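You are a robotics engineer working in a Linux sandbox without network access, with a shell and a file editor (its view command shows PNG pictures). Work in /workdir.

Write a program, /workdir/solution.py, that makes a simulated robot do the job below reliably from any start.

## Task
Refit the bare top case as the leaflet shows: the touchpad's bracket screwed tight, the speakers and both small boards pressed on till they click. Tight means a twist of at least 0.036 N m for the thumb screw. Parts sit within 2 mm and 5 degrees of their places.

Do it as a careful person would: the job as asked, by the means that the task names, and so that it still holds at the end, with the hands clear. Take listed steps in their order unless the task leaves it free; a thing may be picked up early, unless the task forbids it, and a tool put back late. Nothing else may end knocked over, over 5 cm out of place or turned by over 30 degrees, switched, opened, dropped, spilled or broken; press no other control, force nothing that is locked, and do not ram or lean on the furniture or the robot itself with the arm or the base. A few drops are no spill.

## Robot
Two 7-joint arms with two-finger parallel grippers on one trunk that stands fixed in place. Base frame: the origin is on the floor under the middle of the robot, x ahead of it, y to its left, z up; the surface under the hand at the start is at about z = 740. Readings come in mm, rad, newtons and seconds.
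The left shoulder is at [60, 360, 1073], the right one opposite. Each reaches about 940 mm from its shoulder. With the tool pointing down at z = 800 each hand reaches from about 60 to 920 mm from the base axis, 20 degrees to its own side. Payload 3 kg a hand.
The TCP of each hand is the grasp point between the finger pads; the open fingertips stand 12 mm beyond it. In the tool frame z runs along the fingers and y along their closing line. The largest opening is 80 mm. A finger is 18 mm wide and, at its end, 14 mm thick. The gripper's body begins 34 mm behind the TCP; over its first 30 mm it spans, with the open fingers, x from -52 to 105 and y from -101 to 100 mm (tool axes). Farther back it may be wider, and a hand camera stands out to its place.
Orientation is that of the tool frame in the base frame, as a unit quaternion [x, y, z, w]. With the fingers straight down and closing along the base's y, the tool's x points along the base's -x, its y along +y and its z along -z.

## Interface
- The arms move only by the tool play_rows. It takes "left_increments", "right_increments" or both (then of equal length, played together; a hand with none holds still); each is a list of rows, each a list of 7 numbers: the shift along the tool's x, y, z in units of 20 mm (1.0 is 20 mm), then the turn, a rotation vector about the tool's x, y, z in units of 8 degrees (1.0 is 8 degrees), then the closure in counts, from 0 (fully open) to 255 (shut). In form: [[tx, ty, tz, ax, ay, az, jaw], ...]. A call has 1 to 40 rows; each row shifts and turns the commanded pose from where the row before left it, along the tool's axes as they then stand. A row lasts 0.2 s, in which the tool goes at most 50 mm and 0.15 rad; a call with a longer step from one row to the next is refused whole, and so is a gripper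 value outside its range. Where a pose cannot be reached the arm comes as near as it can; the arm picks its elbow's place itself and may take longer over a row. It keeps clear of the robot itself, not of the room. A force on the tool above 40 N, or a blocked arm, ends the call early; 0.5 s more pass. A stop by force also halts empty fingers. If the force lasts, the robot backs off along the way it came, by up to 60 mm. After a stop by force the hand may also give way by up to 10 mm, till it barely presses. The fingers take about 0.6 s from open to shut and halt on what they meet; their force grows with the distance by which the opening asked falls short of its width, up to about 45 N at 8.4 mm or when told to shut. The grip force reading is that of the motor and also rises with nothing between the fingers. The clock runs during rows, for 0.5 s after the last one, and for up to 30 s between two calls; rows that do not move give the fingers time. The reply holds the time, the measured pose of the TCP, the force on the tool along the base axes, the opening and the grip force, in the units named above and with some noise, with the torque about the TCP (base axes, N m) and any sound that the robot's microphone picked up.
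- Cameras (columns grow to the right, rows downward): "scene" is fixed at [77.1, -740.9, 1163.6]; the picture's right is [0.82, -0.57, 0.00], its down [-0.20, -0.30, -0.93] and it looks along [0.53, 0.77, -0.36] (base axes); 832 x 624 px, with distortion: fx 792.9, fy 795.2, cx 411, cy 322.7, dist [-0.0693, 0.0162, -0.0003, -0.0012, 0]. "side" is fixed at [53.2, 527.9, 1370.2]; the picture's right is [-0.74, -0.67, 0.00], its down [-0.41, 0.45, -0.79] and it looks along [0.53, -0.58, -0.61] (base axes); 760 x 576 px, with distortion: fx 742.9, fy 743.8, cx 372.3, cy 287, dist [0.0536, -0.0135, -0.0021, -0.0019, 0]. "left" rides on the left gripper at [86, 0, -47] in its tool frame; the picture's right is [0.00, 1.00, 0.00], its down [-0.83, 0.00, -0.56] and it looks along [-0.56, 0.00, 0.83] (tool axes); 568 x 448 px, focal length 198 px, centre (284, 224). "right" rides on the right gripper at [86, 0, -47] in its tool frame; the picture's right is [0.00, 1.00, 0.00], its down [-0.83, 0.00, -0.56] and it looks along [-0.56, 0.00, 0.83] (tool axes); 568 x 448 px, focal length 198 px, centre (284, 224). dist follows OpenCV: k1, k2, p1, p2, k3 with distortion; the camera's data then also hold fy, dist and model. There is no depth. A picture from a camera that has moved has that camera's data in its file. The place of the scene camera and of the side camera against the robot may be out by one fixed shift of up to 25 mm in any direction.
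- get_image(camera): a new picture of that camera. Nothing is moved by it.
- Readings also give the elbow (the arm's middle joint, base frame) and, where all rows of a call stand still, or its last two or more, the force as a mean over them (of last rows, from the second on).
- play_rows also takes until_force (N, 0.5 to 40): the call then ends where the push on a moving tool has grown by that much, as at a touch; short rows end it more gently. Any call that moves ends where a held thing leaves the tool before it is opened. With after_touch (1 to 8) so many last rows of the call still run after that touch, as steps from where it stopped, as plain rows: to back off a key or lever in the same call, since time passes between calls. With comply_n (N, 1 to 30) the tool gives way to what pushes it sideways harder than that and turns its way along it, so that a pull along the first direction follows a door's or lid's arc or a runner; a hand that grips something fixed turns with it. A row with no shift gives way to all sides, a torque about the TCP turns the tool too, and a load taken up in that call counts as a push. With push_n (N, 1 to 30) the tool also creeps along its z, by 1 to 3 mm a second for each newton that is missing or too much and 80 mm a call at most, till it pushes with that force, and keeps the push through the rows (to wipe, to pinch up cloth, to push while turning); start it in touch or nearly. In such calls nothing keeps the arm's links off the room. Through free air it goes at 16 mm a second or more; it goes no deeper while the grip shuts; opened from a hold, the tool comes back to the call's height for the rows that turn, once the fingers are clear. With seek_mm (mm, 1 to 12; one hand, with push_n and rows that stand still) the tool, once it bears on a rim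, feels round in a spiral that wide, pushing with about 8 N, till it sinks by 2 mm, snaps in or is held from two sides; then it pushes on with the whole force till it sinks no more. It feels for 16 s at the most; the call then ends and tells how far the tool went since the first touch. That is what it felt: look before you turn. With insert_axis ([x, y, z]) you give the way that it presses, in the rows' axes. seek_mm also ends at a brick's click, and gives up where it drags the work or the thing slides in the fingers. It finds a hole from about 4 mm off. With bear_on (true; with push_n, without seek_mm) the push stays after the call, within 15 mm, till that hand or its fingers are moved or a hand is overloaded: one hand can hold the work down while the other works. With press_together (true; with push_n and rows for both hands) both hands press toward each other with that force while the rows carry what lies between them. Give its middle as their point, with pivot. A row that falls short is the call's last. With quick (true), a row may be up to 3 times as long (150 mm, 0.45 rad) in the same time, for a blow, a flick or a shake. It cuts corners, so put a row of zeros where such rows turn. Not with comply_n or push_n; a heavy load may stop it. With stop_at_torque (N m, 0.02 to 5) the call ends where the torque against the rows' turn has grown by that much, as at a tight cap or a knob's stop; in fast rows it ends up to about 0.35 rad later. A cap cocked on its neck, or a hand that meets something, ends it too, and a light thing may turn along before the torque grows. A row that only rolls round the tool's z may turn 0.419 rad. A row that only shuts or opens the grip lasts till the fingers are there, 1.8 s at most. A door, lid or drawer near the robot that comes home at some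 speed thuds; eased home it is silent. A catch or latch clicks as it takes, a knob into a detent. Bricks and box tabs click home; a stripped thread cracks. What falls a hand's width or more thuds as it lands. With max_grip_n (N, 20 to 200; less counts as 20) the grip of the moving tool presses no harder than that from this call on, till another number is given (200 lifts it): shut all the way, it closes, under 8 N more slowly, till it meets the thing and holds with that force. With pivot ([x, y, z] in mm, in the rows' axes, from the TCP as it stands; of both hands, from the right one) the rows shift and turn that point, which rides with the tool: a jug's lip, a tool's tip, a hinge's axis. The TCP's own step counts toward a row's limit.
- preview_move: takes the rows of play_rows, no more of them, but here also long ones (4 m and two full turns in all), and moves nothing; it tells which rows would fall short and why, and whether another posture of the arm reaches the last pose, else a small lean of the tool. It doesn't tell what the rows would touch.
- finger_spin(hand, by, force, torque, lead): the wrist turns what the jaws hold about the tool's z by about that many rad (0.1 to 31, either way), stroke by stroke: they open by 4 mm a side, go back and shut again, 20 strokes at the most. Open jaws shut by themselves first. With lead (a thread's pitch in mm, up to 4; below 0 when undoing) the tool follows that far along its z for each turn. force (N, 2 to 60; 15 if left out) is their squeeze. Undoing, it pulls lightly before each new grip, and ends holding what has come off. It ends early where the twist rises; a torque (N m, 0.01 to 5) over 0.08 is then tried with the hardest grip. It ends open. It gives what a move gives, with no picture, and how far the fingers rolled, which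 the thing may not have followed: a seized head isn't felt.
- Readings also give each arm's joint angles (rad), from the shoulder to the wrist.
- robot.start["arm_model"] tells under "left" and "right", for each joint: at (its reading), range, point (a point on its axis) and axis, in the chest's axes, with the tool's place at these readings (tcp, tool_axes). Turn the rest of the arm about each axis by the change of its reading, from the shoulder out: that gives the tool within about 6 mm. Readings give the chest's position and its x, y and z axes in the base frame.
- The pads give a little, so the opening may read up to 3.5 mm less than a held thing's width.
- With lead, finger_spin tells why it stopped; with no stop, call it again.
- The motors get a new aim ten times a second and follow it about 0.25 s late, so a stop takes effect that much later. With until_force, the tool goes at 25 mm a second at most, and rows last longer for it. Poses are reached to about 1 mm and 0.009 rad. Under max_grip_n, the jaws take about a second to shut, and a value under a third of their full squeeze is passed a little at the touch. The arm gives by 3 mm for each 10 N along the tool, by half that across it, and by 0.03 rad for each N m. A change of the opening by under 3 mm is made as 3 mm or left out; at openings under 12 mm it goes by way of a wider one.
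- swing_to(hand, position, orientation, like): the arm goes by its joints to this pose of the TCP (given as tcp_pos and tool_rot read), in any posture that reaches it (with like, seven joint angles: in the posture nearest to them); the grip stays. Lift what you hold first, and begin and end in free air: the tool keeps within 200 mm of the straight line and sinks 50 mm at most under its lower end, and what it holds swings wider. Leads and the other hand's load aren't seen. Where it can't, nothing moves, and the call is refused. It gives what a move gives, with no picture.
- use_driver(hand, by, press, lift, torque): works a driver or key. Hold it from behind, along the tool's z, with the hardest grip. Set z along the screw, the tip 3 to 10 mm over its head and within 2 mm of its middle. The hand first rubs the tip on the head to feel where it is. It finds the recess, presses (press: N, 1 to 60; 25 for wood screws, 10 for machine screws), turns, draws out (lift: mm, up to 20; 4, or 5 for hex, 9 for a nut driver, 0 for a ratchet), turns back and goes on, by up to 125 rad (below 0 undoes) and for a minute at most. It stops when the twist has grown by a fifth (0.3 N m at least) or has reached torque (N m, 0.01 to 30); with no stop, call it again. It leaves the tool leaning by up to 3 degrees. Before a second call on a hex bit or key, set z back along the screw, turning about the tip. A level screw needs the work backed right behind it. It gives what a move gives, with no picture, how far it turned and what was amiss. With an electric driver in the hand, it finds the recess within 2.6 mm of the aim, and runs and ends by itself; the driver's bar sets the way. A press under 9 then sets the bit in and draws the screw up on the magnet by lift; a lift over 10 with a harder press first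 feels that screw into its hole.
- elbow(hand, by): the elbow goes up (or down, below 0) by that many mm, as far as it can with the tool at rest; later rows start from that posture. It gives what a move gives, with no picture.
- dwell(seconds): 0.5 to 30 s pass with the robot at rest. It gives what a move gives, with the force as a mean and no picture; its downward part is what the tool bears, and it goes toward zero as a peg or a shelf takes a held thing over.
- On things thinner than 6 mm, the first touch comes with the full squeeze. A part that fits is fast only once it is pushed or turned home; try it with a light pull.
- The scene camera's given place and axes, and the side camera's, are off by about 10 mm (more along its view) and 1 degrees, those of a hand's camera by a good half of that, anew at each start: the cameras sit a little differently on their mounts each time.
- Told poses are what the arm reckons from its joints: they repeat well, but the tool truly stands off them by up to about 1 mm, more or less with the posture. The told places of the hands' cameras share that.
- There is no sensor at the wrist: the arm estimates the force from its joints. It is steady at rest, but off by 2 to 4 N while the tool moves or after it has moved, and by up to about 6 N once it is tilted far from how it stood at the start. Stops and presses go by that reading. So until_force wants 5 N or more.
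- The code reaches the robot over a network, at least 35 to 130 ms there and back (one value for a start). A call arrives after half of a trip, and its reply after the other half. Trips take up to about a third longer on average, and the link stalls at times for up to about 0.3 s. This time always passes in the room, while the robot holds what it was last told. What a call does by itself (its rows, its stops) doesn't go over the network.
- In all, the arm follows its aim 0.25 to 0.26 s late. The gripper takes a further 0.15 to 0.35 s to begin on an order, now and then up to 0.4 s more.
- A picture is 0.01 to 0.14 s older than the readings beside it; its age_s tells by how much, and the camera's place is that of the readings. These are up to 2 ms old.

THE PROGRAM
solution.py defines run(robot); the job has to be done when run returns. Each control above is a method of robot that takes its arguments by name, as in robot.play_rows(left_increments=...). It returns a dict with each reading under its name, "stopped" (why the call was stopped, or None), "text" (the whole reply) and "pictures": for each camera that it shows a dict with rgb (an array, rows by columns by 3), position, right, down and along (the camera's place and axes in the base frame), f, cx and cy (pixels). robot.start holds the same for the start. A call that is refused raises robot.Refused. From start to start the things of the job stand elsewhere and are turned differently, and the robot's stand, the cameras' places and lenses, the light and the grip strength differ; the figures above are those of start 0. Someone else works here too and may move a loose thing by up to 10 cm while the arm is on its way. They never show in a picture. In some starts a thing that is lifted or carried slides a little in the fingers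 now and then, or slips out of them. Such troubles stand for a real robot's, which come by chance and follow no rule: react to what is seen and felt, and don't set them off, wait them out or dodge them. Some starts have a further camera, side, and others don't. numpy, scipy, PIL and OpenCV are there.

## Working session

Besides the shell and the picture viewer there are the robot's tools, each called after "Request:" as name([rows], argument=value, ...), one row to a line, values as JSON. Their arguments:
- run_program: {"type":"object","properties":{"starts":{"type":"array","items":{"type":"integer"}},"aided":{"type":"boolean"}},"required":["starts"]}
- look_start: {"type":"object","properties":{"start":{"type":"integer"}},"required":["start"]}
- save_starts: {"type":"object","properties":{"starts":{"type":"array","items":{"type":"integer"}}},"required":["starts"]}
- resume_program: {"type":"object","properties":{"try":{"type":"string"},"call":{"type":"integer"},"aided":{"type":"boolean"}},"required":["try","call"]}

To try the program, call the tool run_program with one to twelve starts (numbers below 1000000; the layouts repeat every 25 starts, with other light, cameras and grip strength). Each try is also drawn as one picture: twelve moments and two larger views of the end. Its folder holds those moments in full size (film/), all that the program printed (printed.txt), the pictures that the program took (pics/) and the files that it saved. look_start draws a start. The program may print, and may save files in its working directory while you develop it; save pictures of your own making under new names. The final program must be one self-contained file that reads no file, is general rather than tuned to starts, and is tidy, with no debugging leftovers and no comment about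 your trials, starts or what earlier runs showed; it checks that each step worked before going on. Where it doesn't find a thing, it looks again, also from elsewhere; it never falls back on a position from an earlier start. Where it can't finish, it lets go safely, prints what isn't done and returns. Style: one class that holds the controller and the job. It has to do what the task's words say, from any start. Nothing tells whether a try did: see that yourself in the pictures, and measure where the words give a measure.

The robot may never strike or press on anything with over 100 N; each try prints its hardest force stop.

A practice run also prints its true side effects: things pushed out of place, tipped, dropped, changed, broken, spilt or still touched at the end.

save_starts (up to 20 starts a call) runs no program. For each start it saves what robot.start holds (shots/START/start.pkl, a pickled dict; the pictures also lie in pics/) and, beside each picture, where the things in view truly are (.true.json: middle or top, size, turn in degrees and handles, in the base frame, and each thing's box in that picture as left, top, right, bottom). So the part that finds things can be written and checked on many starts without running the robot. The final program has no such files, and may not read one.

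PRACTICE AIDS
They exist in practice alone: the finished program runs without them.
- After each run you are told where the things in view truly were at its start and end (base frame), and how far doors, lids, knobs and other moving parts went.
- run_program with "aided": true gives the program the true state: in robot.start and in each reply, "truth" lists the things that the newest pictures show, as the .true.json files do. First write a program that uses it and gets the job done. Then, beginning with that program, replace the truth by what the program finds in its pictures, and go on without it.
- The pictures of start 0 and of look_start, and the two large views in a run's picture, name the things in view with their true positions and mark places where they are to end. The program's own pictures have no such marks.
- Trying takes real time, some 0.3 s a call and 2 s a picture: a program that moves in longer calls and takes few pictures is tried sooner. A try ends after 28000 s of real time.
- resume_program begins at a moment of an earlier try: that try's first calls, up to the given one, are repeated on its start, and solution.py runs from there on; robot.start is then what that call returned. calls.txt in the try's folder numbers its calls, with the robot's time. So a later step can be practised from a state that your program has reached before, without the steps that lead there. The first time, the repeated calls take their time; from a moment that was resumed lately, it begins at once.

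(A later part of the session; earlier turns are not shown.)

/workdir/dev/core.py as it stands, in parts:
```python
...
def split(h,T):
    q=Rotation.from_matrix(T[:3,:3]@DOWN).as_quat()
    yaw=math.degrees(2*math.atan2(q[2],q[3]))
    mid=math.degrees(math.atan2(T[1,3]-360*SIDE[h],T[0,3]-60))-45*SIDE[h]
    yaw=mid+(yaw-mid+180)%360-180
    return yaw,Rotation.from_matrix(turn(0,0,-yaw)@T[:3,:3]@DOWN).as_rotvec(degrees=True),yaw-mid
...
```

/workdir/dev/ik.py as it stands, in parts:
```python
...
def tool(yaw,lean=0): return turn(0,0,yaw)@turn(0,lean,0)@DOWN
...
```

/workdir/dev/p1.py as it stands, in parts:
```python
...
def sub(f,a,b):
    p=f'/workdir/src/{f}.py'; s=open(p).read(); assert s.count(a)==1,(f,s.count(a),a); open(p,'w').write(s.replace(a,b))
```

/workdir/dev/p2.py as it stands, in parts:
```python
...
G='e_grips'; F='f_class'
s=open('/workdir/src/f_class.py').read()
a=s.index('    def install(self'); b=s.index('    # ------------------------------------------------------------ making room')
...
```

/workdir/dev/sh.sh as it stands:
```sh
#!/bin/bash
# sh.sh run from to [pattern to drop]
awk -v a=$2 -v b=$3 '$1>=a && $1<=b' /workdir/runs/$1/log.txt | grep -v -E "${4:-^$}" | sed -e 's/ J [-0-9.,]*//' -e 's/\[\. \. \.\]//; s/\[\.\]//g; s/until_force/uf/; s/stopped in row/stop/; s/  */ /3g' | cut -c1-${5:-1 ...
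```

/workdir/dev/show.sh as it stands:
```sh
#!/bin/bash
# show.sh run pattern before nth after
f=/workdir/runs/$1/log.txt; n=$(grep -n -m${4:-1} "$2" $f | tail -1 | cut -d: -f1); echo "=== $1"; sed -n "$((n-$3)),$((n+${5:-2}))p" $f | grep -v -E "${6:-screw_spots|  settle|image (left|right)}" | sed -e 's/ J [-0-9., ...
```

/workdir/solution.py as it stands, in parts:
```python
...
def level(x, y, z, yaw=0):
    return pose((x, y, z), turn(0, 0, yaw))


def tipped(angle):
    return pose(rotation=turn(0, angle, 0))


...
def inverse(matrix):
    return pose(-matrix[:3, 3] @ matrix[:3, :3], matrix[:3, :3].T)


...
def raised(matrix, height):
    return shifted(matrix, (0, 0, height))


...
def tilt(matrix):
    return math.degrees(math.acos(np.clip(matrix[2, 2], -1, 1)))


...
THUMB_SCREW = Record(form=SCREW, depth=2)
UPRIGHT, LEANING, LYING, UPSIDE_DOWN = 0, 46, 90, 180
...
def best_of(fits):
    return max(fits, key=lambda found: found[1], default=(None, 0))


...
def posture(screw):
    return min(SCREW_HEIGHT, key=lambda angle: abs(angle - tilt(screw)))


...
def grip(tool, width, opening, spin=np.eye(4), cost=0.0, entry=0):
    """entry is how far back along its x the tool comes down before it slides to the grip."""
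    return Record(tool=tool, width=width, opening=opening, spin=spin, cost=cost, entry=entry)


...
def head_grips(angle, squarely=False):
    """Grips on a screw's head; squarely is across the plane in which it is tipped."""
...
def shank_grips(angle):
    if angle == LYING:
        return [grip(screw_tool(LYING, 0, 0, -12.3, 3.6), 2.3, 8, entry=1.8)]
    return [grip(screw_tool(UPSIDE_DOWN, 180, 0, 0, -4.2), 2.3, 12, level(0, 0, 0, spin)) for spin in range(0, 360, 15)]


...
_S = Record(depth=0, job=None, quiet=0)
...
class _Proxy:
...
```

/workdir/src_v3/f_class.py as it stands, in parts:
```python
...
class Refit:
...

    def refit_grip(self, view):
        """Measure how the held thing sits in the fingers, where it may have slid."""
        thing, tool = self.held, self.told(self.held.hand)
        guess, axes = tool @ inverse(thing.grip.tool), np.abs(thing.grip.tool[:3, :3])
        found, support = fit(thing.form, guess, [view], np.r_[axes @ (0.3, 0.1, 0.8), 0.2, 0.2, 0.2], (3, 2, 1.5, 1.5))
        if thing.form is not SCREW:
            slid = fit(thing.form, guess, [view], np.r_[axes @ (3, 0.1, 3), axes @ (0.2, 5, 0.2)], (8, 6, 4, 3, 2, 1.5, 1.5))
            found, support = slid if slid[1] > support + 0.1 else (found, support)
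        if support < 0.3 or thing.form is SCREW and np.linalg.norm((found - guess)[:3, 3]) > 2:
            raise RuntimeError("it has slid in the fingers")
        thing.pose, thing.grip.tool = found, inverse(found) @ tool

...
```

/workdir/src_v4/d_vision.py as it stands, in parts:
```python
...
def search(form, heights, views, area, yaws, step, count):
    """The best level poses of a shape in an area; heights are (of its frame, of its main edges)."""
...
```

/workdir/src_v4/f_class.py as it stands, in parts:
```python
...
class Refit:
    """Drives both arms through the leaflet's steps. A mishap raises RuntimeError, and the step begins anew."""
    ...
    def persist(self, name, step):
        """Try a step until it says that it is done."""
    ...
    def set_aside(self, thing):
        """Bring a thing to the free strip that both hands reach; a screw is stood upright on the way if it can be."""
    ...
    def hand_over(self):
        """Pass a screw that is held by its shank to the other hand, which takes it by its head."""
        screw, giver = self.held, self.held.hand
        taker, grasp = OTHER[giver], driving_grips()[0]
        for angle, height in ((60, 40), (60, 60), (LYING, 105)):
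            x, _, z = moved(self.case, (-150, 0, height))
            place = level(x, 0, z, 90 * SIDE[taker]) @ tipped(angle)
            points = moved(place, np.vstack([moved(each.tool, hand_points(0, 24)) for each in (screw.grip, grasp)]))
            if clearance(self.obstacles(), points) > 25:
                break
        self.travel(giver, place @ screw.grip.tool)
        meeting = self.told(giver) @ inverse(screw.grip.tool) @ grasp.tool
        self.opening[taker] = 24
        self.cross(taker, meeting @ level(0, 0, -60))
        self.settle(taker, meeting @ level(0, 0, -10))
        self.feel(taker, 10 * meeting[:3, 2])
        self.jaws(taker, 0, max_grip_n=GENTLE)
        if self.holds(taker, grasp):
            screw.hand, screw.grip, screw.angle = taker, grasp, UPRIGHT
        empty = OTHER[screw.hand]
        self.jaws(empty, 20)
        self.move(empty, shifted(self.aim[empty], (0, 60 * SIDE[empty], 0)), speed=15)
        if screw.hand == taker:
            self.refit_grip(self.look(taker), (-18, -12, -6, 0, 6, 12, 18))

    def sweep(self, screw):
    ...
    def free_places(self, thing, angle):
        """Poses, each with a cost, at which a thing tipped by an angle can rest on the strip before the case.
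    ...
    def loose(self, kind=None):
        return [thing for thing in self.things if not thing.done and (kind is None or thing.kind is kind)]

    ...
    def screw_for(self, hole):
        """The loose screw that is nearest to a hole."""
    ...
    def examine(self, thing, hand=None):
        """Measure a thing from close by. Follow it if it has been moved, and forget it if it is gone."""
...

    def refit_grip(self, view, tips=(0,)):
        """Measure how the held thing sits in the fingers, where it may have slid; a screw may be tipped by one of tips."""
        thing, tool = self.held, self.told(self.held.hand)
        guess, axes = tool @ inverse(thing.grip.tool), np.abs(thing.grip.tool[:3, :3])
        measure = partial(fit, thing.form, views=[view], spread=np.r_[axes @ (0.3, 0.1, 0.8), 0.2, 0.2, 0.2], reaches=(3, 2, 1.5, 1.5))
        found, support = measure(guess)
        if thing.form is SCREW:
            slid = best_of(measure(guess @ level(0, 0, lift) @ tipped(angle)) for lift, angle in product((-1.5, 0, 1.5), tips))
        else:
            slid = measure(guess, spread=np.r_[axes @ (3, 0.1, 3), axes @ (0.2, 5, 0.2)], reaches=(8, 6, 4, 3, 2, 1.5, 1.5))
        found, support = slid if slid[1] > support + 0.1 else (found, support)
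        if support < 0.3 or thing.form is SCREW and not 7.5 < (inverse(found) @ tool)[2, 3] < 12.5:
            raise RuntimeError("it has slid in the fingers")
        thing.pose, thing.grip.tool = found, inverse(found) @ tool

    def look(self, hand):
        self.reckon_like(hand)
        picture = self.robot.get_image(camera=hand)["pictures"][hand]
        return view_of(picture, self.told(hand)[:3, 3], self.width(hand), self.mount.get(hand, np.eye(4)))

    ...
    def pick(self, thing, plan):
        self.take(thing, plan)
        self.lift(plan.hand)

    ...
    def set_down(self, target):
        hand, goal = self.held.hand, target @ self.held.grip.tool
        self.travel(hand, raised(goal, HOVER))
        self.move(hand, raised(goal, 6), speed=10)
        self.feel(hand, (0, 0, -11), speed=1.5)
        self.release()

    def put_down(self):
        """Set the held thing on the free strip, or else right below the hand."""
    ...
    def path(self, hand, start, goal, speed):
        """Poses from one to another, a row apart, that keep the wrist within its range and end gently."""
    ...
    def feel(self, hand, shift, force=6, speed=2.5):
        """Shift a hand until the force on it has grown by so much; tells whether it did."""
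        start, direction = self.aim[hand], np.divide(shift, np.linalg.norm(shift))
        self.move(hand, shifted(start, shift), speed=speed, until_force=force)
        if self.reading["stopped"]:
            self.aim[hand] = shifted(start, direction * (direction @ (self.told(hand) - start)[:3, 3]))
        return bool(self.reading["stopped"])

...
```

```bash
cd /workdir && cat build.sh dev/p1.py && python - <<'E'
import sys; sys.path.insert(0,'dev')
from p1 import sub
f='src/f_class.py'
sub(f,'''        if screw.hand == taker:
            self.refit_grip(self.look(taker), (-18, -12, -6, 0, 6, 12, 18))
''','')
sub(f,'''    def refit_grip(self, view, tips=(0,)):
        """Measure how the held thing sits in the fingers, where it may have slid; a screw may be tipped by one of tips."""''','''    def refit_grip(self, view):
        """Measure how the held thing sits in the fingers, where it may have slid."""''')
sub(f,'''best_of(measure(guess @ level(0, 0, lift) @ tipped(angle)) for lift, angle in product((-1.5, 0, 1.5), tips))''','''best_of(measure(guess @ level(0, 0, lift)) for lift in (-1.5, 1.5))''')
E
cat > dev/e10.py <<'E'

def run(robot):
    _S.job = J = Refit(_Proxy(robot))
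    J.persist("ready", J.get_ready)
    res=[]
    for theta in (-3,-9,0,-12,-6,3,-15,-3,-9,0):
        def step():
            s=min(J.loose(THUMB_SCREW) or [J.screw_for(level(0,0,0))], key=lambda s:(posture(s.pose)!=LYING, (inverse(J.case)@s.pose)[0,3]))
            J.examine(s)
            if posture(s.pose)==UPRIGHT:
                plan=J.plan(s,head_grips(UPRIGHT),J.free_places(s,UPRIGHT))
                J.pick(s,plan); s.grip.tool=tipped(-25)@s.grip.tool if abs(s.grip.tool[1,1])>.9 else s.grip.tool@tipped(25)
                J.set_down(plan.target); return False
            if posture(s.pose)!=LYING:
                J.set_aside(s); return False
            plan=J.plan(s,shank_grips(LYING))
            if not plan: J.set_aside(s); return False
            J.pick(s,plan); J.hand_over()
            if s.angle!=UPRIGHT: J.put_down(); return False
            s.grip.tool=inverse(tipped(theta))@s.grip.tool
            h=s.hand
            J.put_down(); at=s.pose
            J.examine(s)
            res.append('%s%+d:%d'%(h[0],theta,round(tilt(s.pose)))); return True
        J.persist('x',step)
    J.persist("clear", J.retire)
    print(' '.join(res))
E
./build.sh dev; cat dev/e10.py >> solution.py; python -c "import ast;ast.parse(open('solution.py').read())"
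```

```text
#!/bin/bash
cd /workdir; cat src/[a-f]_*.py > solution.py
[ "$1" = dev ] && cat dev/harness.py >> solution.py
python -c "import ast;ast.parse(open('solution.py').read())" && wc -l solution.py
import re
def sub(f,a,b):
    p=f'/workdir/src/{f}.py'; s=open(p).read(); assert s.count(a)==1,(f,s.count(a),a); open(p,'w').write(s.replace(a,b))
1610 solution.pyTraceback (most recent call last):
  File "<stdin>", line 4, in <module>
  File "/workdir/dev/p1.py", line 3, in sub
    p=f'/workdir/src/{f}.py'; s=open(p).read(); assert s.count(a)==1,(f,s.count(a),a); open(p,'w').write(s.replace(a,b))
                                ~~~~^^^
FileNotFoundError: [Errno 2] No such file or directory: '/workdir/src/src/f_class.py.py'
```

```bash
cd /workdir && python - <<'E'
import sys; sys.path.insert(0,'dev')
from p1 import sub
f='f_class'
sub(f,'''        if screw.hand == taker:
            self.refit_grip(self.look(taker), (-18, -12, -6, 0, 6, 12, 18))
''','')
sub(f,'''    def refit_grip(self, view, tips=(0,)):
        """Measure how the held thing sits in the fingers, where it may have slid; a screw may be tipped by one of tips."""''','''    def refit_grip(self, view):
        """Measure how the held thing sits in the fingers, where it may have slid."""''')
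sub(f,'''best_of(measure(guess @ level(0, 0, lift) @ tipped(angle)) for lift, angle in product((-1.5, 0, 1.5), tips))''','''best_of(measure(raised(guess, lift)) for lift in (-1.5, 1.5))''')
E
./build.sh dev; cat dev/e10.py >> solution.py; python -c "import ast;ast.parse(open('solution.py').read())"
```

```text
1608 solution.py
```

Request:
run_program(starts=[229,243,226])

```text
start 229: the program ran to its end; ended at 1685 s after 1007 calls; force stops 0; side effects: none; picture: runs/022_start229/film.png
truly, at the start (base frame, mm): touchpad middle [811.0, 261.0, 760.0], turned -72.0 degrees; steel bracket middle [730.0, 220.0, 760.0], turned -93.0 degrees; keyboard support bar middle [670.0, -305.0, 760.0], turned -88.0 degrees; thumb screw middle [815.0, -284.0, 754.0], turned 150.0 degrees; thumb screw middle [585.0, -76.0, 754.0], turned -3.0 degrees; thumb screw middle [874.0, -428.0, 745.0], turned -173.0 degrees; thumb screw middle [815.0, -332.0, 754.0], turned -115.0 degrees; speaker middle [640.0, 170.0, 761.0], turned -82.0 degrees; speaker middle [640.0, 270.0, 761.0], turned -96.0 degrees; power button board middle [765.0, -245.0, 761.0], turned -90.0 degrees; port board middle [765.0, -335.0, 760.0], turned -90.0 degrees; blue job board middle [740.0, -30.0, 766.0], turned -90.0 degrees; bare top case middle [775.0, -30.0, 754.0], turned -90.0 degrees; test drive middle [865.0, 460.0, 794.0], turned -90.0 degrees
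truly, at the end (base frame, mm): touchpad middle [811.0, 261.0, 760.0], turned -73.0 degrees; steel bracket middle [730.0, 220.0, 760.0], turned -93.0 degrees; keyboard support bar middle [670.0, -305.0, 760.0], turned -88.0 degrees; thumb screw middle [815.0, -284.0, 754.0], turned 150.0 degrees; thumb screw middle [625.0, -29.0, 754.0], turned -106.0 degrees; thumb screw middle [606.0, -2.0, 753.0], turned 25.0 degrees; thumb screw middle [815.0, -332.0, 754.0], turned -115.0 degrees; speaker middle [640.0, 170.0, 761.0], turned -82.0 degrees; speaker middle [640.0, 270.0, 761.0], turned -96.0 degrees; power button board middle [765.0, -245.0, 761.0], turned -90.0 degrees; port board middle [765.0, -335.0, 760.0], turned -90.0 degrees
x: it has slipped out of the fingers
x: it is not where it was seen
x: the fingers have met something
x: the fingers have met something
x: the fingers have met something
x: the fingers have met something
x: the fingers have met something
x: the fingers have met something
x: the fingers have met something
x: the fingers have met something
x: the fingers have met something
x: the fingers have met something
x: the fingers have met something
x: the fingers have met something
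x: the fingers have met something
x: the fingers have missed it
l-3:0 r-9:90 r-12:90 l-6:90 r+3:0 l-15:90 r-3:0 l-9:90 r+0:0

start 243: the program ran to its end; ended at 1102 s after 610 calls; force stops 0; side effects: none; picture: runs/022_start243/film.png
truly, at the start (base frame, mm): touchpad middle [688.0, 306.0, 755.0], turned -1.0 degrees; steel bracket middle [580.0, 270.0, 760.0], turned -93.0 degrees; keyboard support bar middle [520.0, -255.0, 760.0], turned -88.0 degrees; thumb screw middle [493.0, -8.0, 754.0], turned -151.0 degrees; thumb screw middle [580.0, -368.0, 754.0], turned 99.0 degrees; thumb screw middle [767.0, -244.0, 744.0], turned 92.0 degrees; thumb screw middle [549.0, -95.0, 757.0], turned 59.0 degrees; speaker middle [490.0, 220.0, 761.0], turned -82.0 degrees; speaker middle [490.0, 320.0, 761.0], turned -96.0 degrees; power button board middle [615.0, -195.0, 761.0], turned -90.0 degrees; port board middle [615.0, -285.0, 760.0], turned -90.0 degrees; bare top case middle [625.0, 20.0, 754.0], turned -90.0 degrees; data lead middle [627.0, -550.0, 743.0]; top case leaflet middle [930.0, 105.0, 873.0], turned -100.0 degrees; blue job board middle [590.0, 20.0, 766.0], turned -90.0 degrees; test drive middle [715.0, 510.0, 794.0], turned -90.0 degrees
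truly, at the end (base frame, mm): touchpad middle [688.0, 306.0, 755.0], turned -1.0 degrees; steel bracket middle [580.0, 270.0, 760.0], turned -93.0 degrees; keyboard support bar middle [520.0, -255.0, 760.0], turned -88.0 degrees; thumb screw middle [493.0, -8.0, 754.0], turned -151.0 degrees; thumb screw middle [580.0, -368.0, 754.0], turned 99.0 degrees; thumb screw middle [767.0, -244.0, 744.0], turned 92.0 degrees; thumb screw middle [451.0, -40.0, 754.0], turned -20.0 degrees; speaker middle [490.0, 220.0, 761.0], turned -82.0 degrees; speaker middle [490.0, 320.0, 761.0], turned -96.0 degrees; power button board middle [615.0, -195.0, 761.0], turned -90.0 degrees; port board middle [615.0, -285.0, 760.0], turned -90.0 degrees; data lead middle [627.0, -550.0, 743.0]; power lead middle [626.0, -675.0, 743.0]; test drive middle [715.0, 510.0, 794.0], turned -90.0 degrees; graphics card middle [733.0, 565.0, 775.0], turned 0.0 degrees
x: the fingers have missed it
x: the fingers have missed it
r-3:0 l-9:90 r+0:0 l-12:90 r-6:90 l+3:0 r-15:90 l-3:0 r-9:90 l+0:0

start 226: the program ran to its end; ended at 1012 s after 577 calls; force stops 0; side effects: none; picture: runs/022_start226/film.png
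truly, at the start (base frame, mm): touchpad middle [719.0, -48.0, 761.0], turned 51.0 degrees; steel bracket middle [630.0, 220.0, 760.0], turned -93.0 degrees; keyboard support bar middle [570.0, -305.0, 760.0], turned -88.0 degrees; thumb screw middle [610.0, 3.0, 753.0], turned 179.0 degrees; thumb screw middle [611.0, -62.0, 754.0], turned 34.0 degrees; thumb screw middle [656.0, -189.0, 754.0], turned -43.0 degrees; thumb screw middle [756.0, -396.0, 754.0], turned 71.0 degrees; speaker middle [540.0, 170.0, 761.0], turned -82.0 degrees; speaker middle [540.0, 270.0, 761.0], turned -96.0 degrees; power button board middle [665.0, -245.0, 761.0], turned -90.0 degrees; port board middle [665.0, -335.0, 760.0], turned -90.0 degrees; blue job board middle [640.0, -30.0, 766.0], turned -90.0 degrees; bare top case middle [675.0, -30.0, 754.0], turned -90.0 degrees; test drive middle [765.0, 460.0, 794.0], turned -90.0 degrees
truly, at the end (base frame, mm): touchpad middle [719.0, -48.0, 761.0], turned 51.0 degrees; steel bracket middle [630.0, 220.0, 760.0], turned -93.0 degrees; keyboard support bar middle [570.0, -305.0, 760.0], turned -88.0 degrees; thumb screw middle [524.0, 0.0, 754.0], turned 110.0 degrees; thumb screw middle [611.0, -62.0, 754.0], turned 34.0 degrees; thumb screw middle [656.0, -189.0, 754.0], turned -43.0 degrees; thumb screw middle [756.0, -396.0, 754.0], turned 71.0 degrees; speaker middle [540.0, 170.0, 761.0], turned -82.0 degrees; speaker middle [540.0, 270.0, 761.0], turned -96.0 degrees; power button board middle [665.0, -245.0, 761.0], turned -90.0 degrees; port board middle [665.0, -335.0, 760.0], turned -90.0 degrees; data lead middle [677.0, -600.0, 743.0]
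r-3:0 l-9:90 r+0:0 l-12:90 r-6:90 l+3:0 r-15:180 l-3:0 r-9:90 l+0:0
```

```bash
cd /workdir && dev/show.sh 022_start229 'met something' 28 1 3 'screw_spots|  settle|image (left|right)|fit CASE'; grep -E "take screw|met something|missed" runs/022_start229/log.txt | grep -v -E 'take !!|persist' | cut -c1-150 | head -60
```

```text
=== 022_start229
 550.2    fit_screw [. . .] [635.36 1.65 753.98] [.] -> [<-140.9 29.4 0.9 y1.7 t90.0> 0.98] 
 550.2   recognise -> <-140.9 29.4 0.8 y1.7 t90.0> 
 550.2 persist -> True 
 550.2 persist x f
 550.2  examine screw<-140.9 29.4 0.8 y1.7 t90.0>
 550.2   #306 r 5 <-185.7 29.1 40.6 y-179.7 t0.5> w 80.0 F [1.3, 1.5, 2.8] 
 554.8   #308 r 18 <-118.3 68.1 40.0 y60.3 t0.6> w 80.0 F [-1.9, -2.4, 4.1] 
 559.1   #310 r 12 <-141.2 29.0 41.1 y-19.9 t0.4> w 80.0 F [0.6, -1.9, 3.5] 
 562.2   recognise screw<-140.9 29.4 0.8 y1.7 t90.0>
 562.2    fit_screw [. . .] [635.01 -0.99 753.29] [.] -> [<-140.9 29.3 0.4 y1.2 t90.0> 0.98] 
 562.2   recognise -> <-140.9 29.3 0.4 y1.2 t90.0> 
 562.2  plan screw<-140.9 29.3 0.4 y1.2 t90.0> [.] -> plan(right c2.1 w2.3 None) 
 562.2  take screw<-140.9 29.3 0.4 y1.2 t90.0> plan(right c2.1 w2.3 None)
 562.2   #312 r 5 <-153.0 28.4 33.7 y1.7 t0.4> w 31.9 F [0.4, -1.4, 2.4] 
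 564.3   confirm screw<-140.9 29.3 0.4 y1.2 t90.0> .
 564.3    fit screw <-140.9 29.3 0.4 y1.2 t90.0> [4] [1. 1. 1. 3.1 0.1 0.1] [4] [9] -> [<-140.9 29.4 0.4 y1.6 t90.0> 0.78] 
 564.3    fit screw <-140.9 29.4 0.4 y1.6 t90.0> [.] [6] [1.50 1.50] [9] -> [<-140.9 29.5 0.4 y1.6 t90.0> 0.84] 
 564.3   come_down right <-155.0 29.0 9.1 y1.7 t0.1>
 564.3     #314 r 3 <-154.3 28.5 18.7 y1.7 t0.4> w 8.0 F [-0.7, -1.7, 2.9] 
 565.6     #315 r 1 <-155.4 28.5 20.3 y1.7 t0.4> w 8.0 F [-0.8, -0.8, 2.7] 
 566.4     #316 r 1 <-155.4 28.5 19.4 y1.7 t0.4> w 8.0 F [-1.0, -0.5, 2.7] 
 567.2    #317 r 5 <-154.9 29.6 17.9 y1.7 t0.4> w 8.0 F [-1.7, -0.3, 2.4] uf=6 stop 3 (right hand): FORCE
 568.5    #318 r 3 <-155.3 29.3 17.9 y1.7 t0.4> w 8.0 F [-1.8, 0.4, 1.6] uf=6 stop 3 (right hand): FORCE
 569.7   come_down !! RuntimeError('the fingers have met something')
 569.7  take !! RuntimeError('the fingers have met something')
 569.7  #319 r 3 <-154.6 29.5 18.0 y1.7 t0.4> w 14.9 F [-2.0, 0.4, 1.8] 
 571.1  #320 r 4 <-155.1 28.6 43.0 y1.7 t0.4> w 14.9 F [-0.5, -1.3, 1.7] 
 172.4   take screw<63.4 -399.7 -6.7 y-87.4 t89.9> plan(right c7.3 w9.6 <-150.0 30.0 0.4 y-180.0 t90.0>)
 206.1  take screw<-150.1 29.3 0.7 y-179.5 t90.0> plan(right c1.9 w2.3 None)
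 270.1  take screw<-190.2 -45.9 3.4 y-0.0 t0.1> plan(left c1.0 w9.6 <-150.0 90.0 3.2 y0.0 t0.0>)
 304.1  take screw<-149.8 29.8 3.0 y-0.0 t0.1> plan(left c0.4 w9.6 <-150.0 30.0 3.2 y0.0 t0.0>)
 337.5   take screw<-152.0 29.1 1.5 y-168.4 t46.0> plan(left c10.5 w9.6 <-175.0 30.0 3.2 y0.0 t0.0>)
 389.0  take screw<-175.3 30.2 2.8 y-0.0 t0.1> plan(left c0.4 w9.6 <-150.0 30.0 3.2 y0.0 t0.0>)
 420.3  take screw<-157.5 29.0 0.7 y-179.1 t90.0> plan(left c2.0 w2.3 None)
 494.1  take screw<-156.0 89.5 0.3 y-179.7 t90.0> plan(left c2.4 w2.3 None)
 562.2  take screw<-140.9 29.3 0.4 y1.2 t90.0> plan(right c2.1 w2.3 None)
 569.7   come_down !! RuntimeError('the fingers have met something')
 581.4  take screw<-140.9 29.3 0.3 y1.0 t90.0> plan(right c7.1 w2.3 None)
 591.7   come_down !! RuntimeError('the fingers have met something')
 603.5   take screw<-140.7 29.2 0.7 y0.8 t90.0> plan(right c3.0 w9.6 <-175.0 30.0 0.4 y0.0 t90.0>)
 613.7    come_down !! RuntimeError('the fingers have met something')
 613.7  set_aside !! RuntimeError('the fingers have met something')
 625.1   take screw<-141.0 29.5 0.7 y1.8 t90.0> plan(right c3.7 w9.6 <-175.0 30.0 0.4 y0.0 t90.0>)
 653.8   take screw<-181.0 30.9 1.8 y23.9 t46.1> plan(right c10.8 w9.6 <-175.0 30.0 3.2 y0.0 t0.0>)
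 683.6  take screw<-175.0 30.4 3.5 y0.0 t0.1> plan(right c0.4 w9.6 <-175.0 30.0 3.2 y0.0 t0.0>)
 693.5   come_down !! RuntimeError('the fingers have met something')
 704.6  take screw<-175.0 30.5 3.2 y0.0 t0.1> plan(right c0.5 w9.6 <-175.0 30.0 3.2 y0.0 t0.0>)
 714.4   come_down !! RuntimeError('the fingers have met something')
 726.6  take screw<-175.0 30.5 3.6 y0.0 t0.1> plan(right c0.6 w9.6 <-175.0 30.0 3.2 y0.0 t0.0>)
 757.4  take screw<-167.9 41.1 0.7 y50.8 t90.1> plan(right c1.5 w2.3 None)
 770.6   come_down !! RuntimeError('the fingers have met something')
 782.0  take screw<-167.9 41.1 0.5 y50.1 t90.1> plan(right c6.8 w2.3 None)
 790.6   come_down !! RuntimeError('the fingers have met something')
 802.1   take screw<-167.9 41.0 0.7 y48.8 t90.1> plan(right c3.3 w9.6 <-150.0 30.0 0.4 y0.0 t90.0>)
 810.2    come_down !! RuntimeError('the fingers have met something')
 810.2  set_aside !! RuntimeError('the fingers have met something')
 821.8   take screw<-167.9 41.1 0.7 y50.0 t90.1> plan(right c3.5 w9.6 <-175.0 30.0 0.4 y0.0 t90.0>)
 851.4   take screw<-164.5 31.2 -2.4 y135.5 t179.9> plan(right c0.0 w2.3 None)
 860.8    come_down !! RuntimeError('the fingers have met something')
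 860.8  set_aside !! RuntimeError('the fingers have met something')
 872.9   take screw<-163.4 31.3 -0.6 y135.3 t179.9> plan(right c0.1 w2.3 None)
 882.0    come_down !! RuntimeError('the fingers have met something')
 882.0  set_aside !! RuntimeError('the fingers have met something')
 894.3   take screw<-163.5 31.6 -0.6 y139.0 t179.9> plan(right c0.2 w2.3 None)
 955.3   take screw<-170.0 28.8 2.0 y-0.3 t46.0> plan(left c9.9 w9.6 <-175.0 30.0 3.2 y0.0 t0.0>)
 986.4  take screw<-183.5 32.4 0.7 y177.3 t90.0> plan(left c2.0 w2.3 None)
1000.0   come_down !! RuntimeError('the fingers have met something')
1012.5  take screw<-183.8 32.3 0.4 y177.7 t90.0> plan(left c7.2 w2.3 None)
1024.5   come_down !! RuntimeError('the fingers have met something')
1036.3   take screw<-183.8 32.4 0.7 y178.8 t90.0> plan(left c3.1 w9.6 <-150.0 30.0 0.4 y-180.0 t90.0>)
1044.9    come_down !! RuntimeError('the fingers have met something')
1044.9  set_aside !! RuntimeError('the fingers have met something')
1056.3   take screw<-183.6 32.2 0.8 y177.4 t90.0> plan(left c3.9 w9.6 <-150.0 60.0 0.4 y-180.0 t90.0>)
1085.7  take screw<-149.4 59.8 0.7 y-179.9 t90.0> plan(left c2.0 w2.3 None)
1150.0   take screw<-141.5 30.1 0.9 y1.4 t90.0> plan(right c3.8 w9.6 <-150.0 0.0 0.4 y0.0 t90.0>)
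1182.6  take screw<-150.0 -0.1 0.4 y-0.2 t90.0> plan(right c2.0 w2.3 None)
1249.4  take screw<-141.2 58.3 0.5 y-2.9 t90.0> plan(left c2.0 w2.3 None)
1316.2  take screw<-151.6 -0.3 3.4 y0.0 t0.1> plan(right c0.7 w9.6 <-150.0 0.0 3.2 y0.0 t0.0>)
1347.3  take screw<-155.7 0.5 0.7 y178.5 t90.0> plan(right c2.0 w2.3 None)
1414.7   take screw<-140.2 30.4 0.3 y-1.0 t90.0> plan(left c4.4 w9.6 <-150.0 60.0 0.4 y0.0 t90.0>)
1443.4  take screw<-150.1 59.8 0.9 y-1.6 t90.0> plan(left c1.6 w2.3 None)
1510.2  take screw<-151.4 -0.0 3.7 y0.0 t0.1> plan(right c0.7 w9.6 <-150.0 0.0 3.2 y0.0 t0.0>)
1541.0  take screw<-155.9 0.5 0.5 y179.1 t90.0> plan(right c2.2 w2.3 None)
1605.8  take screw<-139.8 59.6 0.7 y-10.1 t90.0> plan(left c1.7 w2.3 None)
1626.0  take screw<-130.2 61.5 0.7 y-27.0 t89.9> plan(left c1.6 w2.3 None)
```

```bash
cd /workdir && grep -B6 "come_down !!" runs/022_start229/log.txt | grep -E "come_down (r|l)|uf=|until_force" | sed -e 's/ J [-0-9.,]*//; s/until_force/uf/; s/stopped in row/stop/; s/  */ /g' | cut -c1-140; grep -c "come_down !!" runs/02[01]*/log.txt | grep -v ":0"; grep -A12 "^ 683.6" runs/022_start229/log.txt | grep -v fit | cut -c1-200 | tail -5;  awk '$1>=689 && $1<=694' runs/022_start229/log.txt | cut -c1-200
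```

```text
 567.2 #317 r 5 <-154.9 29.6 17.9 y1.7 t0.4> w 8.0 F [-1.7, -0.3, 2.4] uf=6 stop 3 (right hand): FORCE
 568.5 #318 r 3 <-155.3 29.3 17.9 y1.7 t0.4> w 8.0 F [-1.8, 0.4, 1.6] uf=6 stop 3 (right hand): FORCE
 588.0 come_down right <-155.0 29.0 9.1 y1.6 t0.1>
 589.3 #330 r 5 <-155.1 29.6 18.0 y1.8 t0.4> w 8.8 F [-0.5, -3.9, 2.7] uf=6 stop 3 (right hand): FORCE
 590.5 #331 r 3 <-155.1 29.2 18.0 y1.8 t0.4> w 8.8 F [-0.6, -3.2, 2.4] uf=6 stop 3 (right hand): FORCE
 611.2 #345 r 5 <-140.3 29.6 18.0 y92.3 t0.6> w 16.0 F [-1.8, -1.4, 2.6] uf=6 stop 3 (right hand): FORCE
 612.4 #346 r 3 <-140.3 29.5 18.0 y92.3 t0.6> w 16.0 F [-1.4, -1.0, 2.6] uf=6 stop 3 (right hand): FORCE
 688.5 come_down right <-175.0 30.4 14.1 y75.0 t0.1>
 690.7 #400 r 5 <-173.9 30.3 17.0 y75.2 t0.5> w 16.0 F [-0.8, -2.9, 3.7] uf=6 stop 5 (right hand): FORCE
 692.5 #401 r 2 <-174.6 30.3 16.9 y75.2 t0.6> w 16.2 F [0.4, -2.6, 5.0] uf=6 
 709.7 come_down right <-174.9 30.5 14.0 y105.0 t0.1>
 711.8 #414 r 5 <-174.6 30.6 17.6 y105.2 t0.4> w 15.1 F [0.5, -1.6, 3.5] uf=6 stop 5 (right hand): FORCE
 713.4 #415 r 2 <-174.5 30.6 17.6 y105.2 t0.5> w 14.9 F [-0.6, -2.4, 7.3] uf=6 
 768.1 #450 r 5 <-177.0 30.9 17.9 y51.3 t0.5> w 8.0 F [-0.8, -4.0, 3.2] uf=6 stop 3 (right hand): FORCE
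 769.4 #451 r 3 <-176.9 30.8 17.9 y51.3 t0.5> w 8.0 F [-0.9, -4.2, 3.0] uf=6 stop 3 (right hand): FORCE
 788.2 #465 r 5 <-177.6 31.2 17.8 y51.0 t0.6> w 8.0 F [2.5, -1.6, 2.4] uf=6 stop 3 (right hand): FORCE
 789.4 #466 r 3 <-177.5 31.4 17.8 y51.0 t0.6> w 8.0 F [2.7, -1.8, 2.3] uf=6 stop 3 (right hand): FORCE
 807.6 #480 r 5 <-167.8 41.8 17.6 y139.8 t0.7> w 16.6 F [-0.4, -2.1, 4.9] uf=6 stop 4 (right hand): FORCE
 809.0 #481 r 3 <-167.8 41.8 17.7 y139.8 t0.6> w 16.4 F [0.3, -2.2, 4.9] uf=6 stop 3 (right hand): FORCE
 856.0 come_down right <-163.5 31.5 15.4 y75.0 t0.1>
 858.1 #515 r 5 <-162.8 31.5 18.0 y75.2 t0.6> w 11.8 F [-0.1, -1.2, 4.9] uf=6 stop 5 (right hand): FORCE
 859.8 #516 r 2 <-162.8 31.5 18.0 y75.2 t0.6> w 11.8 F [-0.2, -1.4, 6.7] uf=6 
 879.5 #530 r 5 <-163.4 31.2 17.9 y105.1 t0.6> w 11.8 F [-1.9, -1.7, 7.2] uf=6 
 881.0 #531 r 2 <-163.4 31.4 17.8 y105.1 t0.5> w 12.0 F [-2.3, -2.3, 9.1] uf=6 
 995.5 come_down left <-169.5 31.4 9.3 y176.0 t0.1>
 997.6 #599 l 5 <-169.2 31.6 18.0 y175.8 t0.3> w 8.0 F [-1.9, 0.2, 2.1] uf=6 stop 3 (left hand): FORCE
 998.8 #600 l 3 <-169.2 31.1 18.0 y175.8 t0.3> w 8.0 F [-2.3, -0.2, 0.6] uf=6 stop 3 (left hand): FORCE
1021.9 #614 l 5 <-170.0 31.5 17.6 y176.7 t0.1> w 6.9 F [-1.0, -0.2, 0.8] uf=6 stop 3 (left hand): FORCE
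1023.2 #615 l 3 <-170.0 31.4 17.5 y176.7 t0.1> w 6.9 F [-1.2, 0.2, -0.5] uf=6 stop 3 (left hand): FORCE
1041.0 come_down left <-183.8 32.3 9.6 y-92.1 t0.0>
1042.3 #627 l 5 <-183.7 31.9 17.8 y-92.4 t0.2> w 15.5 F [-0.1, 0.0, -0.2] uf=6 stop 4 (left hand): FORCE
1043.6 #628 l 3 <-183.4 31.9 17.8 y-92.4 t0.2> w 15.5 F [0.0, 0.4, 0.1] uf=6 stop 3 (left hand): FORCE
 689.9     #399 r 1 <-174.9 30.8 24.0 y75.2 t0.5> w 16.0 F [-1.3, -1.6, 3.2] J 0.2,0.8,0.4,1.8,-0.5,0.7,-0.4  
 690.7    #400 r 5 <-173.9 30.3 17.0 y75.2 t0.5> w 16.0 F [-0.8, -2.9, 3.7] J 0.2,0.8,0.4,1.8,-0.5,0.7,-0.4 until_force=6 stopped in row 5 (right hand): FORCE
 692.5    #401 r 2 <-174.6 30.3 16.9 y75.2 t0.6> w 16.2 F [0.4, -2.6, 5.0] J 0.2,0.8,0.4,1.8,-0.5,0.7,-0.4 until_force=6 
 693.5   come_down !! RuntimeError('the fingers have met something')
 693.5  take !! RuntimeError('the fingers have met something')
 689.9     #399 r 1 <-174.9 30.8 24.0 y75.2 t0.5> w 16.0 F [-1.3, -1.6, 3.2] J 0.2,0.8,0.4,1.8,-0.5,0.7,-0.4  
 690.7    #400 r 5 <-173.9 30.3 17.0 y75.2 t0.5> w 16.0 F [-0.8, -2.9, 3.7] J 0.2,0.8,0.4,1.8,-0.5,0.7,-0.4 until_force=6 stopped in row 5 (right hand): FORCE
 692.5    #401 r 2 <-174.6 30.3 16.9 y75.2 t0.6> w 16.2 F [0.4, -2.6, 5.0] J 0.2,0.8,0.4,1.8,-0.5,0.7,-0.4 until_force=6 
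 693.5   come_down !! RuntimeError('the fingers have met something')
 693.5  take !! RuntimeError('the fingers have met something')
 693.5  #402 r 3 <-175.1 30.3 15.1 y75.2 t0.6> w 23.1 F [-0.8, -3.0, 3.2] J 0.2,0.8,0.4,1.8,-0.5,0.7,-0.4  
```

```bash
cd /workdir && dev/sh.sh 022_start229 430 497 'image|settle|fit CASE' 150
```

```text
 431.0   #240 l 3 <-145.5 29.5 9.1 y-178.7 t0.2> w 0.8 F [-0.4, -0.2, 1.6] max_grip_n=20 
 432.4  lift left
 432.4   #241 l 4 <-145.6 29.2 21.1 y-178.7 t0.2> w 0.8 F [-2.4, -1.4, -2.2] uf=15 
 433.8   #242 l 2 <-145.9 29.0 34.5 y-178.7 t0.2> w 0.8 F [-1.8, 0.3, -2.2] 
 434.8  hand_over 
 434.8   #243 l 14 <-150.8 45.1 41.2 y-90.2 t30.1> w 0.8 F [-1.2, 0.8, 0.3] 
 438.2   #244 r 17 <-153.0 -31.0 73.9 y-90.0 t59.5> w 24.1 F [-3.0, -6.4, 1.3] 
 442.3    #245 r 6 <-150.7 11.6 50.0 y-89.9 t59.4> w 24.1 F [-2.8, -6.2, 2.4] 
 444.1    #246 r 1 <-151.1 12.5 50.0 y-89.9 t59.4> w 24.1 F [-2.3, -6.2, 2.4] 
 444.8   #247 r 5 <-150.4 20.6 45.3 y-89.8 t59.5> w 24.1 F [-2.1, -4.5, 3.6] uf=6 
 446.4   #248 r 3 <-150.5 20.6 45.3 y-89.8 t59.5> w 0.2 F [-2.1, -4.4, 3.6] max_grip_n=20 
 448.4   #249 r 3 <-150.5 20.6 45.3 y-89.8 t59.5> w 20.4 F [-2.2, -4.4, 3.5] 
 450.0   #250 r 5 <-151.0 -39.3 45.5 y-90.0 t59.5> w 20.4 F [-1.1, -3.3, 2.5] 
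 451.6  put_down 
 451.6   set_down <-150.0 30.0 0.4 y0.0 t90.0>
 451.6    #251 r 17 <-423.8 -469.9 239.9 y10.3 t0.4> w 20.4 F [-0.7, -1.8, 1.0] 
 455.8    #252 l 14 <-162.9 29.0 33.9 y0.2 t0.1> w 0.8 F [-1.4, 0.1, -0.2] 
 459.2    #253 l 3 <-162.4 28.8 17.9 y0.2 t0.3> w 0.6 F [-4.6, 0.1, 4.9] 
 460.4   set_down !! RuntimeError('it has slipped out of the fingers')
 460.4  put_down !! RuntimeError('it has slipped out of the fingers')
 460.4  #254 l 3 <-162.3 28.7 17.8 y0.2 t0.1> w 7.8 F [-2.8, 0.7, -1.6] 
 462.3  #255 l 4 <-162.8 29.6 39.9 y0.2 t0.1> w 7.8 F [-1.5, 0.2, -2.3] 
 463.7  examine screw<-150.0 28.8 -0.1 y0.1 t0.1>
 463.7   #256 l 3 <-105.5 29.6 36.7 y0.1 t0.2> w 79.8 F [-1.7, 0.4, 0.5] 
 465.5   #258 l 18 <-172.6 -10.2 40.5 y-120.0 t0.2> w 79.8 F [-1.4, 1.5, -0.8] 
 469.8   #260 l 12 <-150.6 29.4 40.5 y160.0 t0.3> w 79.8 F [-2.0, -1.4, 0.1] 
 472.9   recognise screw<-150.0 28.8 -0.1 y0.1 t0.1>
 472.9    fit_screw [624.83 -1.47 751.81] -> [<-153.9 30.4 2.8 y-0.0 t0.0> 0.21] 
 472.9    screw_spots [4] 3 screw<-150.0 28.8 -0.1 y0.1 t0.1> -> [[619.33 57.53 753.31] [619.33 59.03 753.31] [617.83 57.53 753.31]] 
 472.9    fit_screw [619.33 57.53 753.31] -> [<-156.0 89.6 0.3 y-179.2 t90.0> 0.88] 
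 472.9    fit_screw [619.33 59.03 753.31] -> [<-156.0 89.5 0.3 y-179.9 t90.0> 0.86] 
 472.9    fit_screw [617.83 57.53 753.31] -> [<-156.0 89.6 0.3 y-178.9 t90.0> 0.84] 
 472.9   recognise -> <-156.0 89.6 0.3 y-179.2 t90.0> 
 472.9   #262 l 5 <-201.5 89.9 40.7 y179.9 t0.3> w 79.8 F [-1.4, -1.1, -1.1] 
 477.2   #264 l 18 <-133.9 51.0 41.0 y-60.0 t0.2> w 79.8 F [-2.7, 0.3, -1.7] 
 481.5   #266 l 12 <-156.3 89.8 40.8 y19.8 t0.3> w 79.8 F [-1.5, -1.0, -0.3] 
 484.9   recognise screw<-156.0 89.6 0.3 y-179.2 t90.0>
 484.9    fit_screw [618.85 59.29 752.25] -> [<-155.9 89.4 0.3 y-177.6 t90.0> 0.95] 
 484.9  examine !! RuntimeError('it is not where it was seen')
 484.9  examine screw<-149.0 90.2 2.5 y-0.0 t0.3>
 484.9   #268 l 3 <-107.3 106.3 42.5 y19.9 t0.0> w 79.8 F [-4.0, 0.1, -2.0] 
 486.5   #270 l 18 <-156.9 46.0 43.1 y-99.8 t0.2> w 79.8 F [0.0, 1.2, -1.4] 
 491.0   #272 l 12 <-149.7 90.6 42.9 y179.9 t0.2> w 79.8 F [-2.1, 0.1, -1.8] 
 494.1   recognise screw<-149.0 90.2 2.5 y-0.0 t0.3>
 494.1    fit_screw [625.86 59.9 754.45] -> [<-155.3 89.4 2.0 y-0.0 t0.1> 0.57] 
 494.1    screw_spots [4] 3 screw<-149.0 90.2 2.5 y-0.0 t0.3> -> [[611.36 4.9 753.31] [609.86 6.4 753.31] [618.86 57.4 753.31]] 
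 494.1    fit_screw [611.36 4.9 753.31] -> [<-161.8 36.5 0.5 y51.2 t90.0> 0.98] 
 494.1    fit_screw [609.86 6.4 753.31] -> [<-161.9 36.4 0.6 y49.5 t90.0> 0.95] 
 494.1    fit_screw [618.86 57.4 753.31] -> [<-156.0 89.5 0.3 y-179.7 t90.0> 0.93] 
 494.1   recognise -> <-156.0 89.5 0.3 y-179.7 t90.0> 
 494.1  plan screw<-156.0 89.5 0.3 y-179.7 t90.0> -> plan(left c2.4 w2.3 None) 
 494.1  take screw<-156.0 89.5 0.3 y-179.7 t90.0> plan(left c2.4 w2.3 None)
 494.1   #274 l 2 <-143.9 89.9 34.2 y-179.8 t0.1> w 39.9 F [-2.7, -0.8, -1.3] 
```

```bash
cd /workdir && cat > dev/t40.py <<'E'
import glob,re,sys
for f in sorted(sum((glob.glob(f'/workdir/runs/{r}_*/log.txt') for r in sys.argv[1:]),[])):
    L=open(f).read().split('\n'); out=[]; empt=[]
    for i,l in enumerate(L):
        m=re.search(r'take screw<\S+ \S+ (\S+) y\S+ t(\S+)> plan\((\w)\w+ c\S+ w2.3',l)
        if m:
            for j in range(i,i+25):
                if '!!' in L[j]: break
                n=re.search(r'<\S+ \S+ (\S+) y.* w (\S+) .*max_grip_n=20',L[j])
                if n:
                    nxt=' '.join(L[j:j+22]); t=re.search(r'w (\S+) F[^#]*max_grip_n=20',' '.join(L[j+1:j+22]))
                    out.append('%s%s z%s w%s>%s'%(m[3],round(float(m[2])),n[1],n[2],t[1] if t else '-')); break
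        n=re.search(r'#\d+ (\w) .* w (-?0\.\d) ',l)
        if n: empt.append(n[1]+n[2])
    if out: print(f.split('/')[-2][-3:],' | '.join(out),'  E:',sorted(set(empt)))
E
python dev/t40.py 020 021 022
```

```text
201 l90 z9.1 w1.4>8.6 | r90 z9.6 w1.4>8.6   E: ['l0.0', 'r0.0']
204 l90 z9.2 w1.6>8.6   E: ['r0.0']
208 l180 z15.2 w1.5>8.5 | l90 z9.9 w1.5>8.1 | l90 z9.3 w1.5>8.5   E: []
210 l90 z9.0 w1.4>8.5 | r90 z8.9 w1.4>8.5 | l90 z9.3 w1.4>8.8   E: []
211 r180 z20.3 w8.7>- | r180 z21.2 w1.4>8.7   E: []
214 l90 z9.3 w1.4>8.7   E: []
215 l90 z10.3 w0.0>- | l90 z9.7 w1.5>8.6 | l90 z9.8 w1.5>8.4   E: ['l0.0']
218 l90 z9.8 w1.3>8.4   E: ['l0.0']
226 r90 z9.2 w0.9>9.0 | r180 z16.1 w1.4>8.7   E: ['l0.0', 'r0.8', 'r0.9']
229 r90 z9.0 w1.5>8.8 | l90 z9.5 w1.5>9.0 | r90 z8.6 w1.5>8.8 | l90 z8.9 w1.5>8.8   E: ['r0.0']
233 l180 z15.2 w1.2>8.4 | r90 z8.2 w1.6>- | l90 z9.2 w1.6>8.7 | r90 z8.7 w1.6>- | r90 z8.7 w1.6>9.0 | l90 z9.8 w1.6>8.7 | r90 z9.7 w1.6>8.7   E: ['l0.0', 'r0.0']
235 l90 z9.4 w1.5>8.7 | r90 z9.5 w0.0>- | l90 z9.6 w1.5>8.7 | r90 z9.7 w1.5>8.7 | l90 z9.6 w1.5>8.4 | r90 z9.3 w1.5>8.7 | l90 z9.3 w0.0>- | l90 z8.7 w1.5>8.4 | r90 z10.7 w1.5>8.7 | l90 z8.8 w1.5>9.1   E: ['l0.0', 'r0.0']
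236 r180 z21.2 w1.4>8.4   E: []
240 l90 z8.2 w1.6>8.7 | r90 z9.3 w1.6>8.4 | r90 z9.7 w1.6>8.4   E: ['r0.0']
243 l90 z9.2 w1.3>8.5 | r90 z9.0 w1.5>8.4   E: ['l0.0']
246 r180 z7.4 w1.3>8.6 | r90 z9.0 w1.3>8.6   E: ['r0.0']
247 r180 z15.1 w1.6>- | l90 z8.5 w1.6>8.5 | l90 z8.9 w1.6>8.5   E: ['r0.0']
249 r90 z9.9 w1.4>8.4 | l90 z8.9 w1.4>8.4   E: ['r0.0']
226 l90 z9.1 w1.4>8.5 | r90 z9.0 w1.4>8.5 | l90 z9.4 w1.4>8.6 | r90 z9.4 w1.4>8.7 | l90 z9.2 w1.4>8.7 | r90 z9.3 w0.8>9.0 | l90 z9.8 w1.4>8.7 | r90 z8.9 w1.4>8.7 | l90 z8.9 w1.4>8.5 | r90 z9.1 w1.4>8.7   E: ['l0.0', 'r0.8']
229 r90 z8.9 w1.1>9.0 | l90 z9.1 w0.8>0.2 | l90 z9.1 w1.5>8.4 | r180 z15.6 w1.5>8.4 | l90 z9.8 w1.5>8.8 | r90 z9.1 w1.5>8.8 | l90 z8.7 w1.5>8.8 | r90 z9.3 w1.5>8.4 | l90 z8.8 w1.5>8.6 | r90 z9.4 w1.5>8.6 | l90 z10.0 w0.0>- | l90 z9.5 w1.5>9.0   E: ['l0.0', 'l0.6', 'l0.8', 'r0.0', 'r0.2']
243 l90 z9.5 w1.3>8.5 | r90 z8.9 w1.3>8.7 | l90 z8.8 w1.3>8.7 | r90 z9.7 w1.3>9.0 | l90 z9.3 w1.5>8.4 | r90 z8.9 w1.3>8.7 | l90 z9.5 w1.3>8.5 | r90 z9.0 w0.0>- | r90 z8.7 w0.0>- | r90 z9.4 w1.3>8.5 | l90 z9.2 w1.3>8.7 | r90 z8.8 w1.3>8.4   E: ['l0.0', 'r0.0']
```

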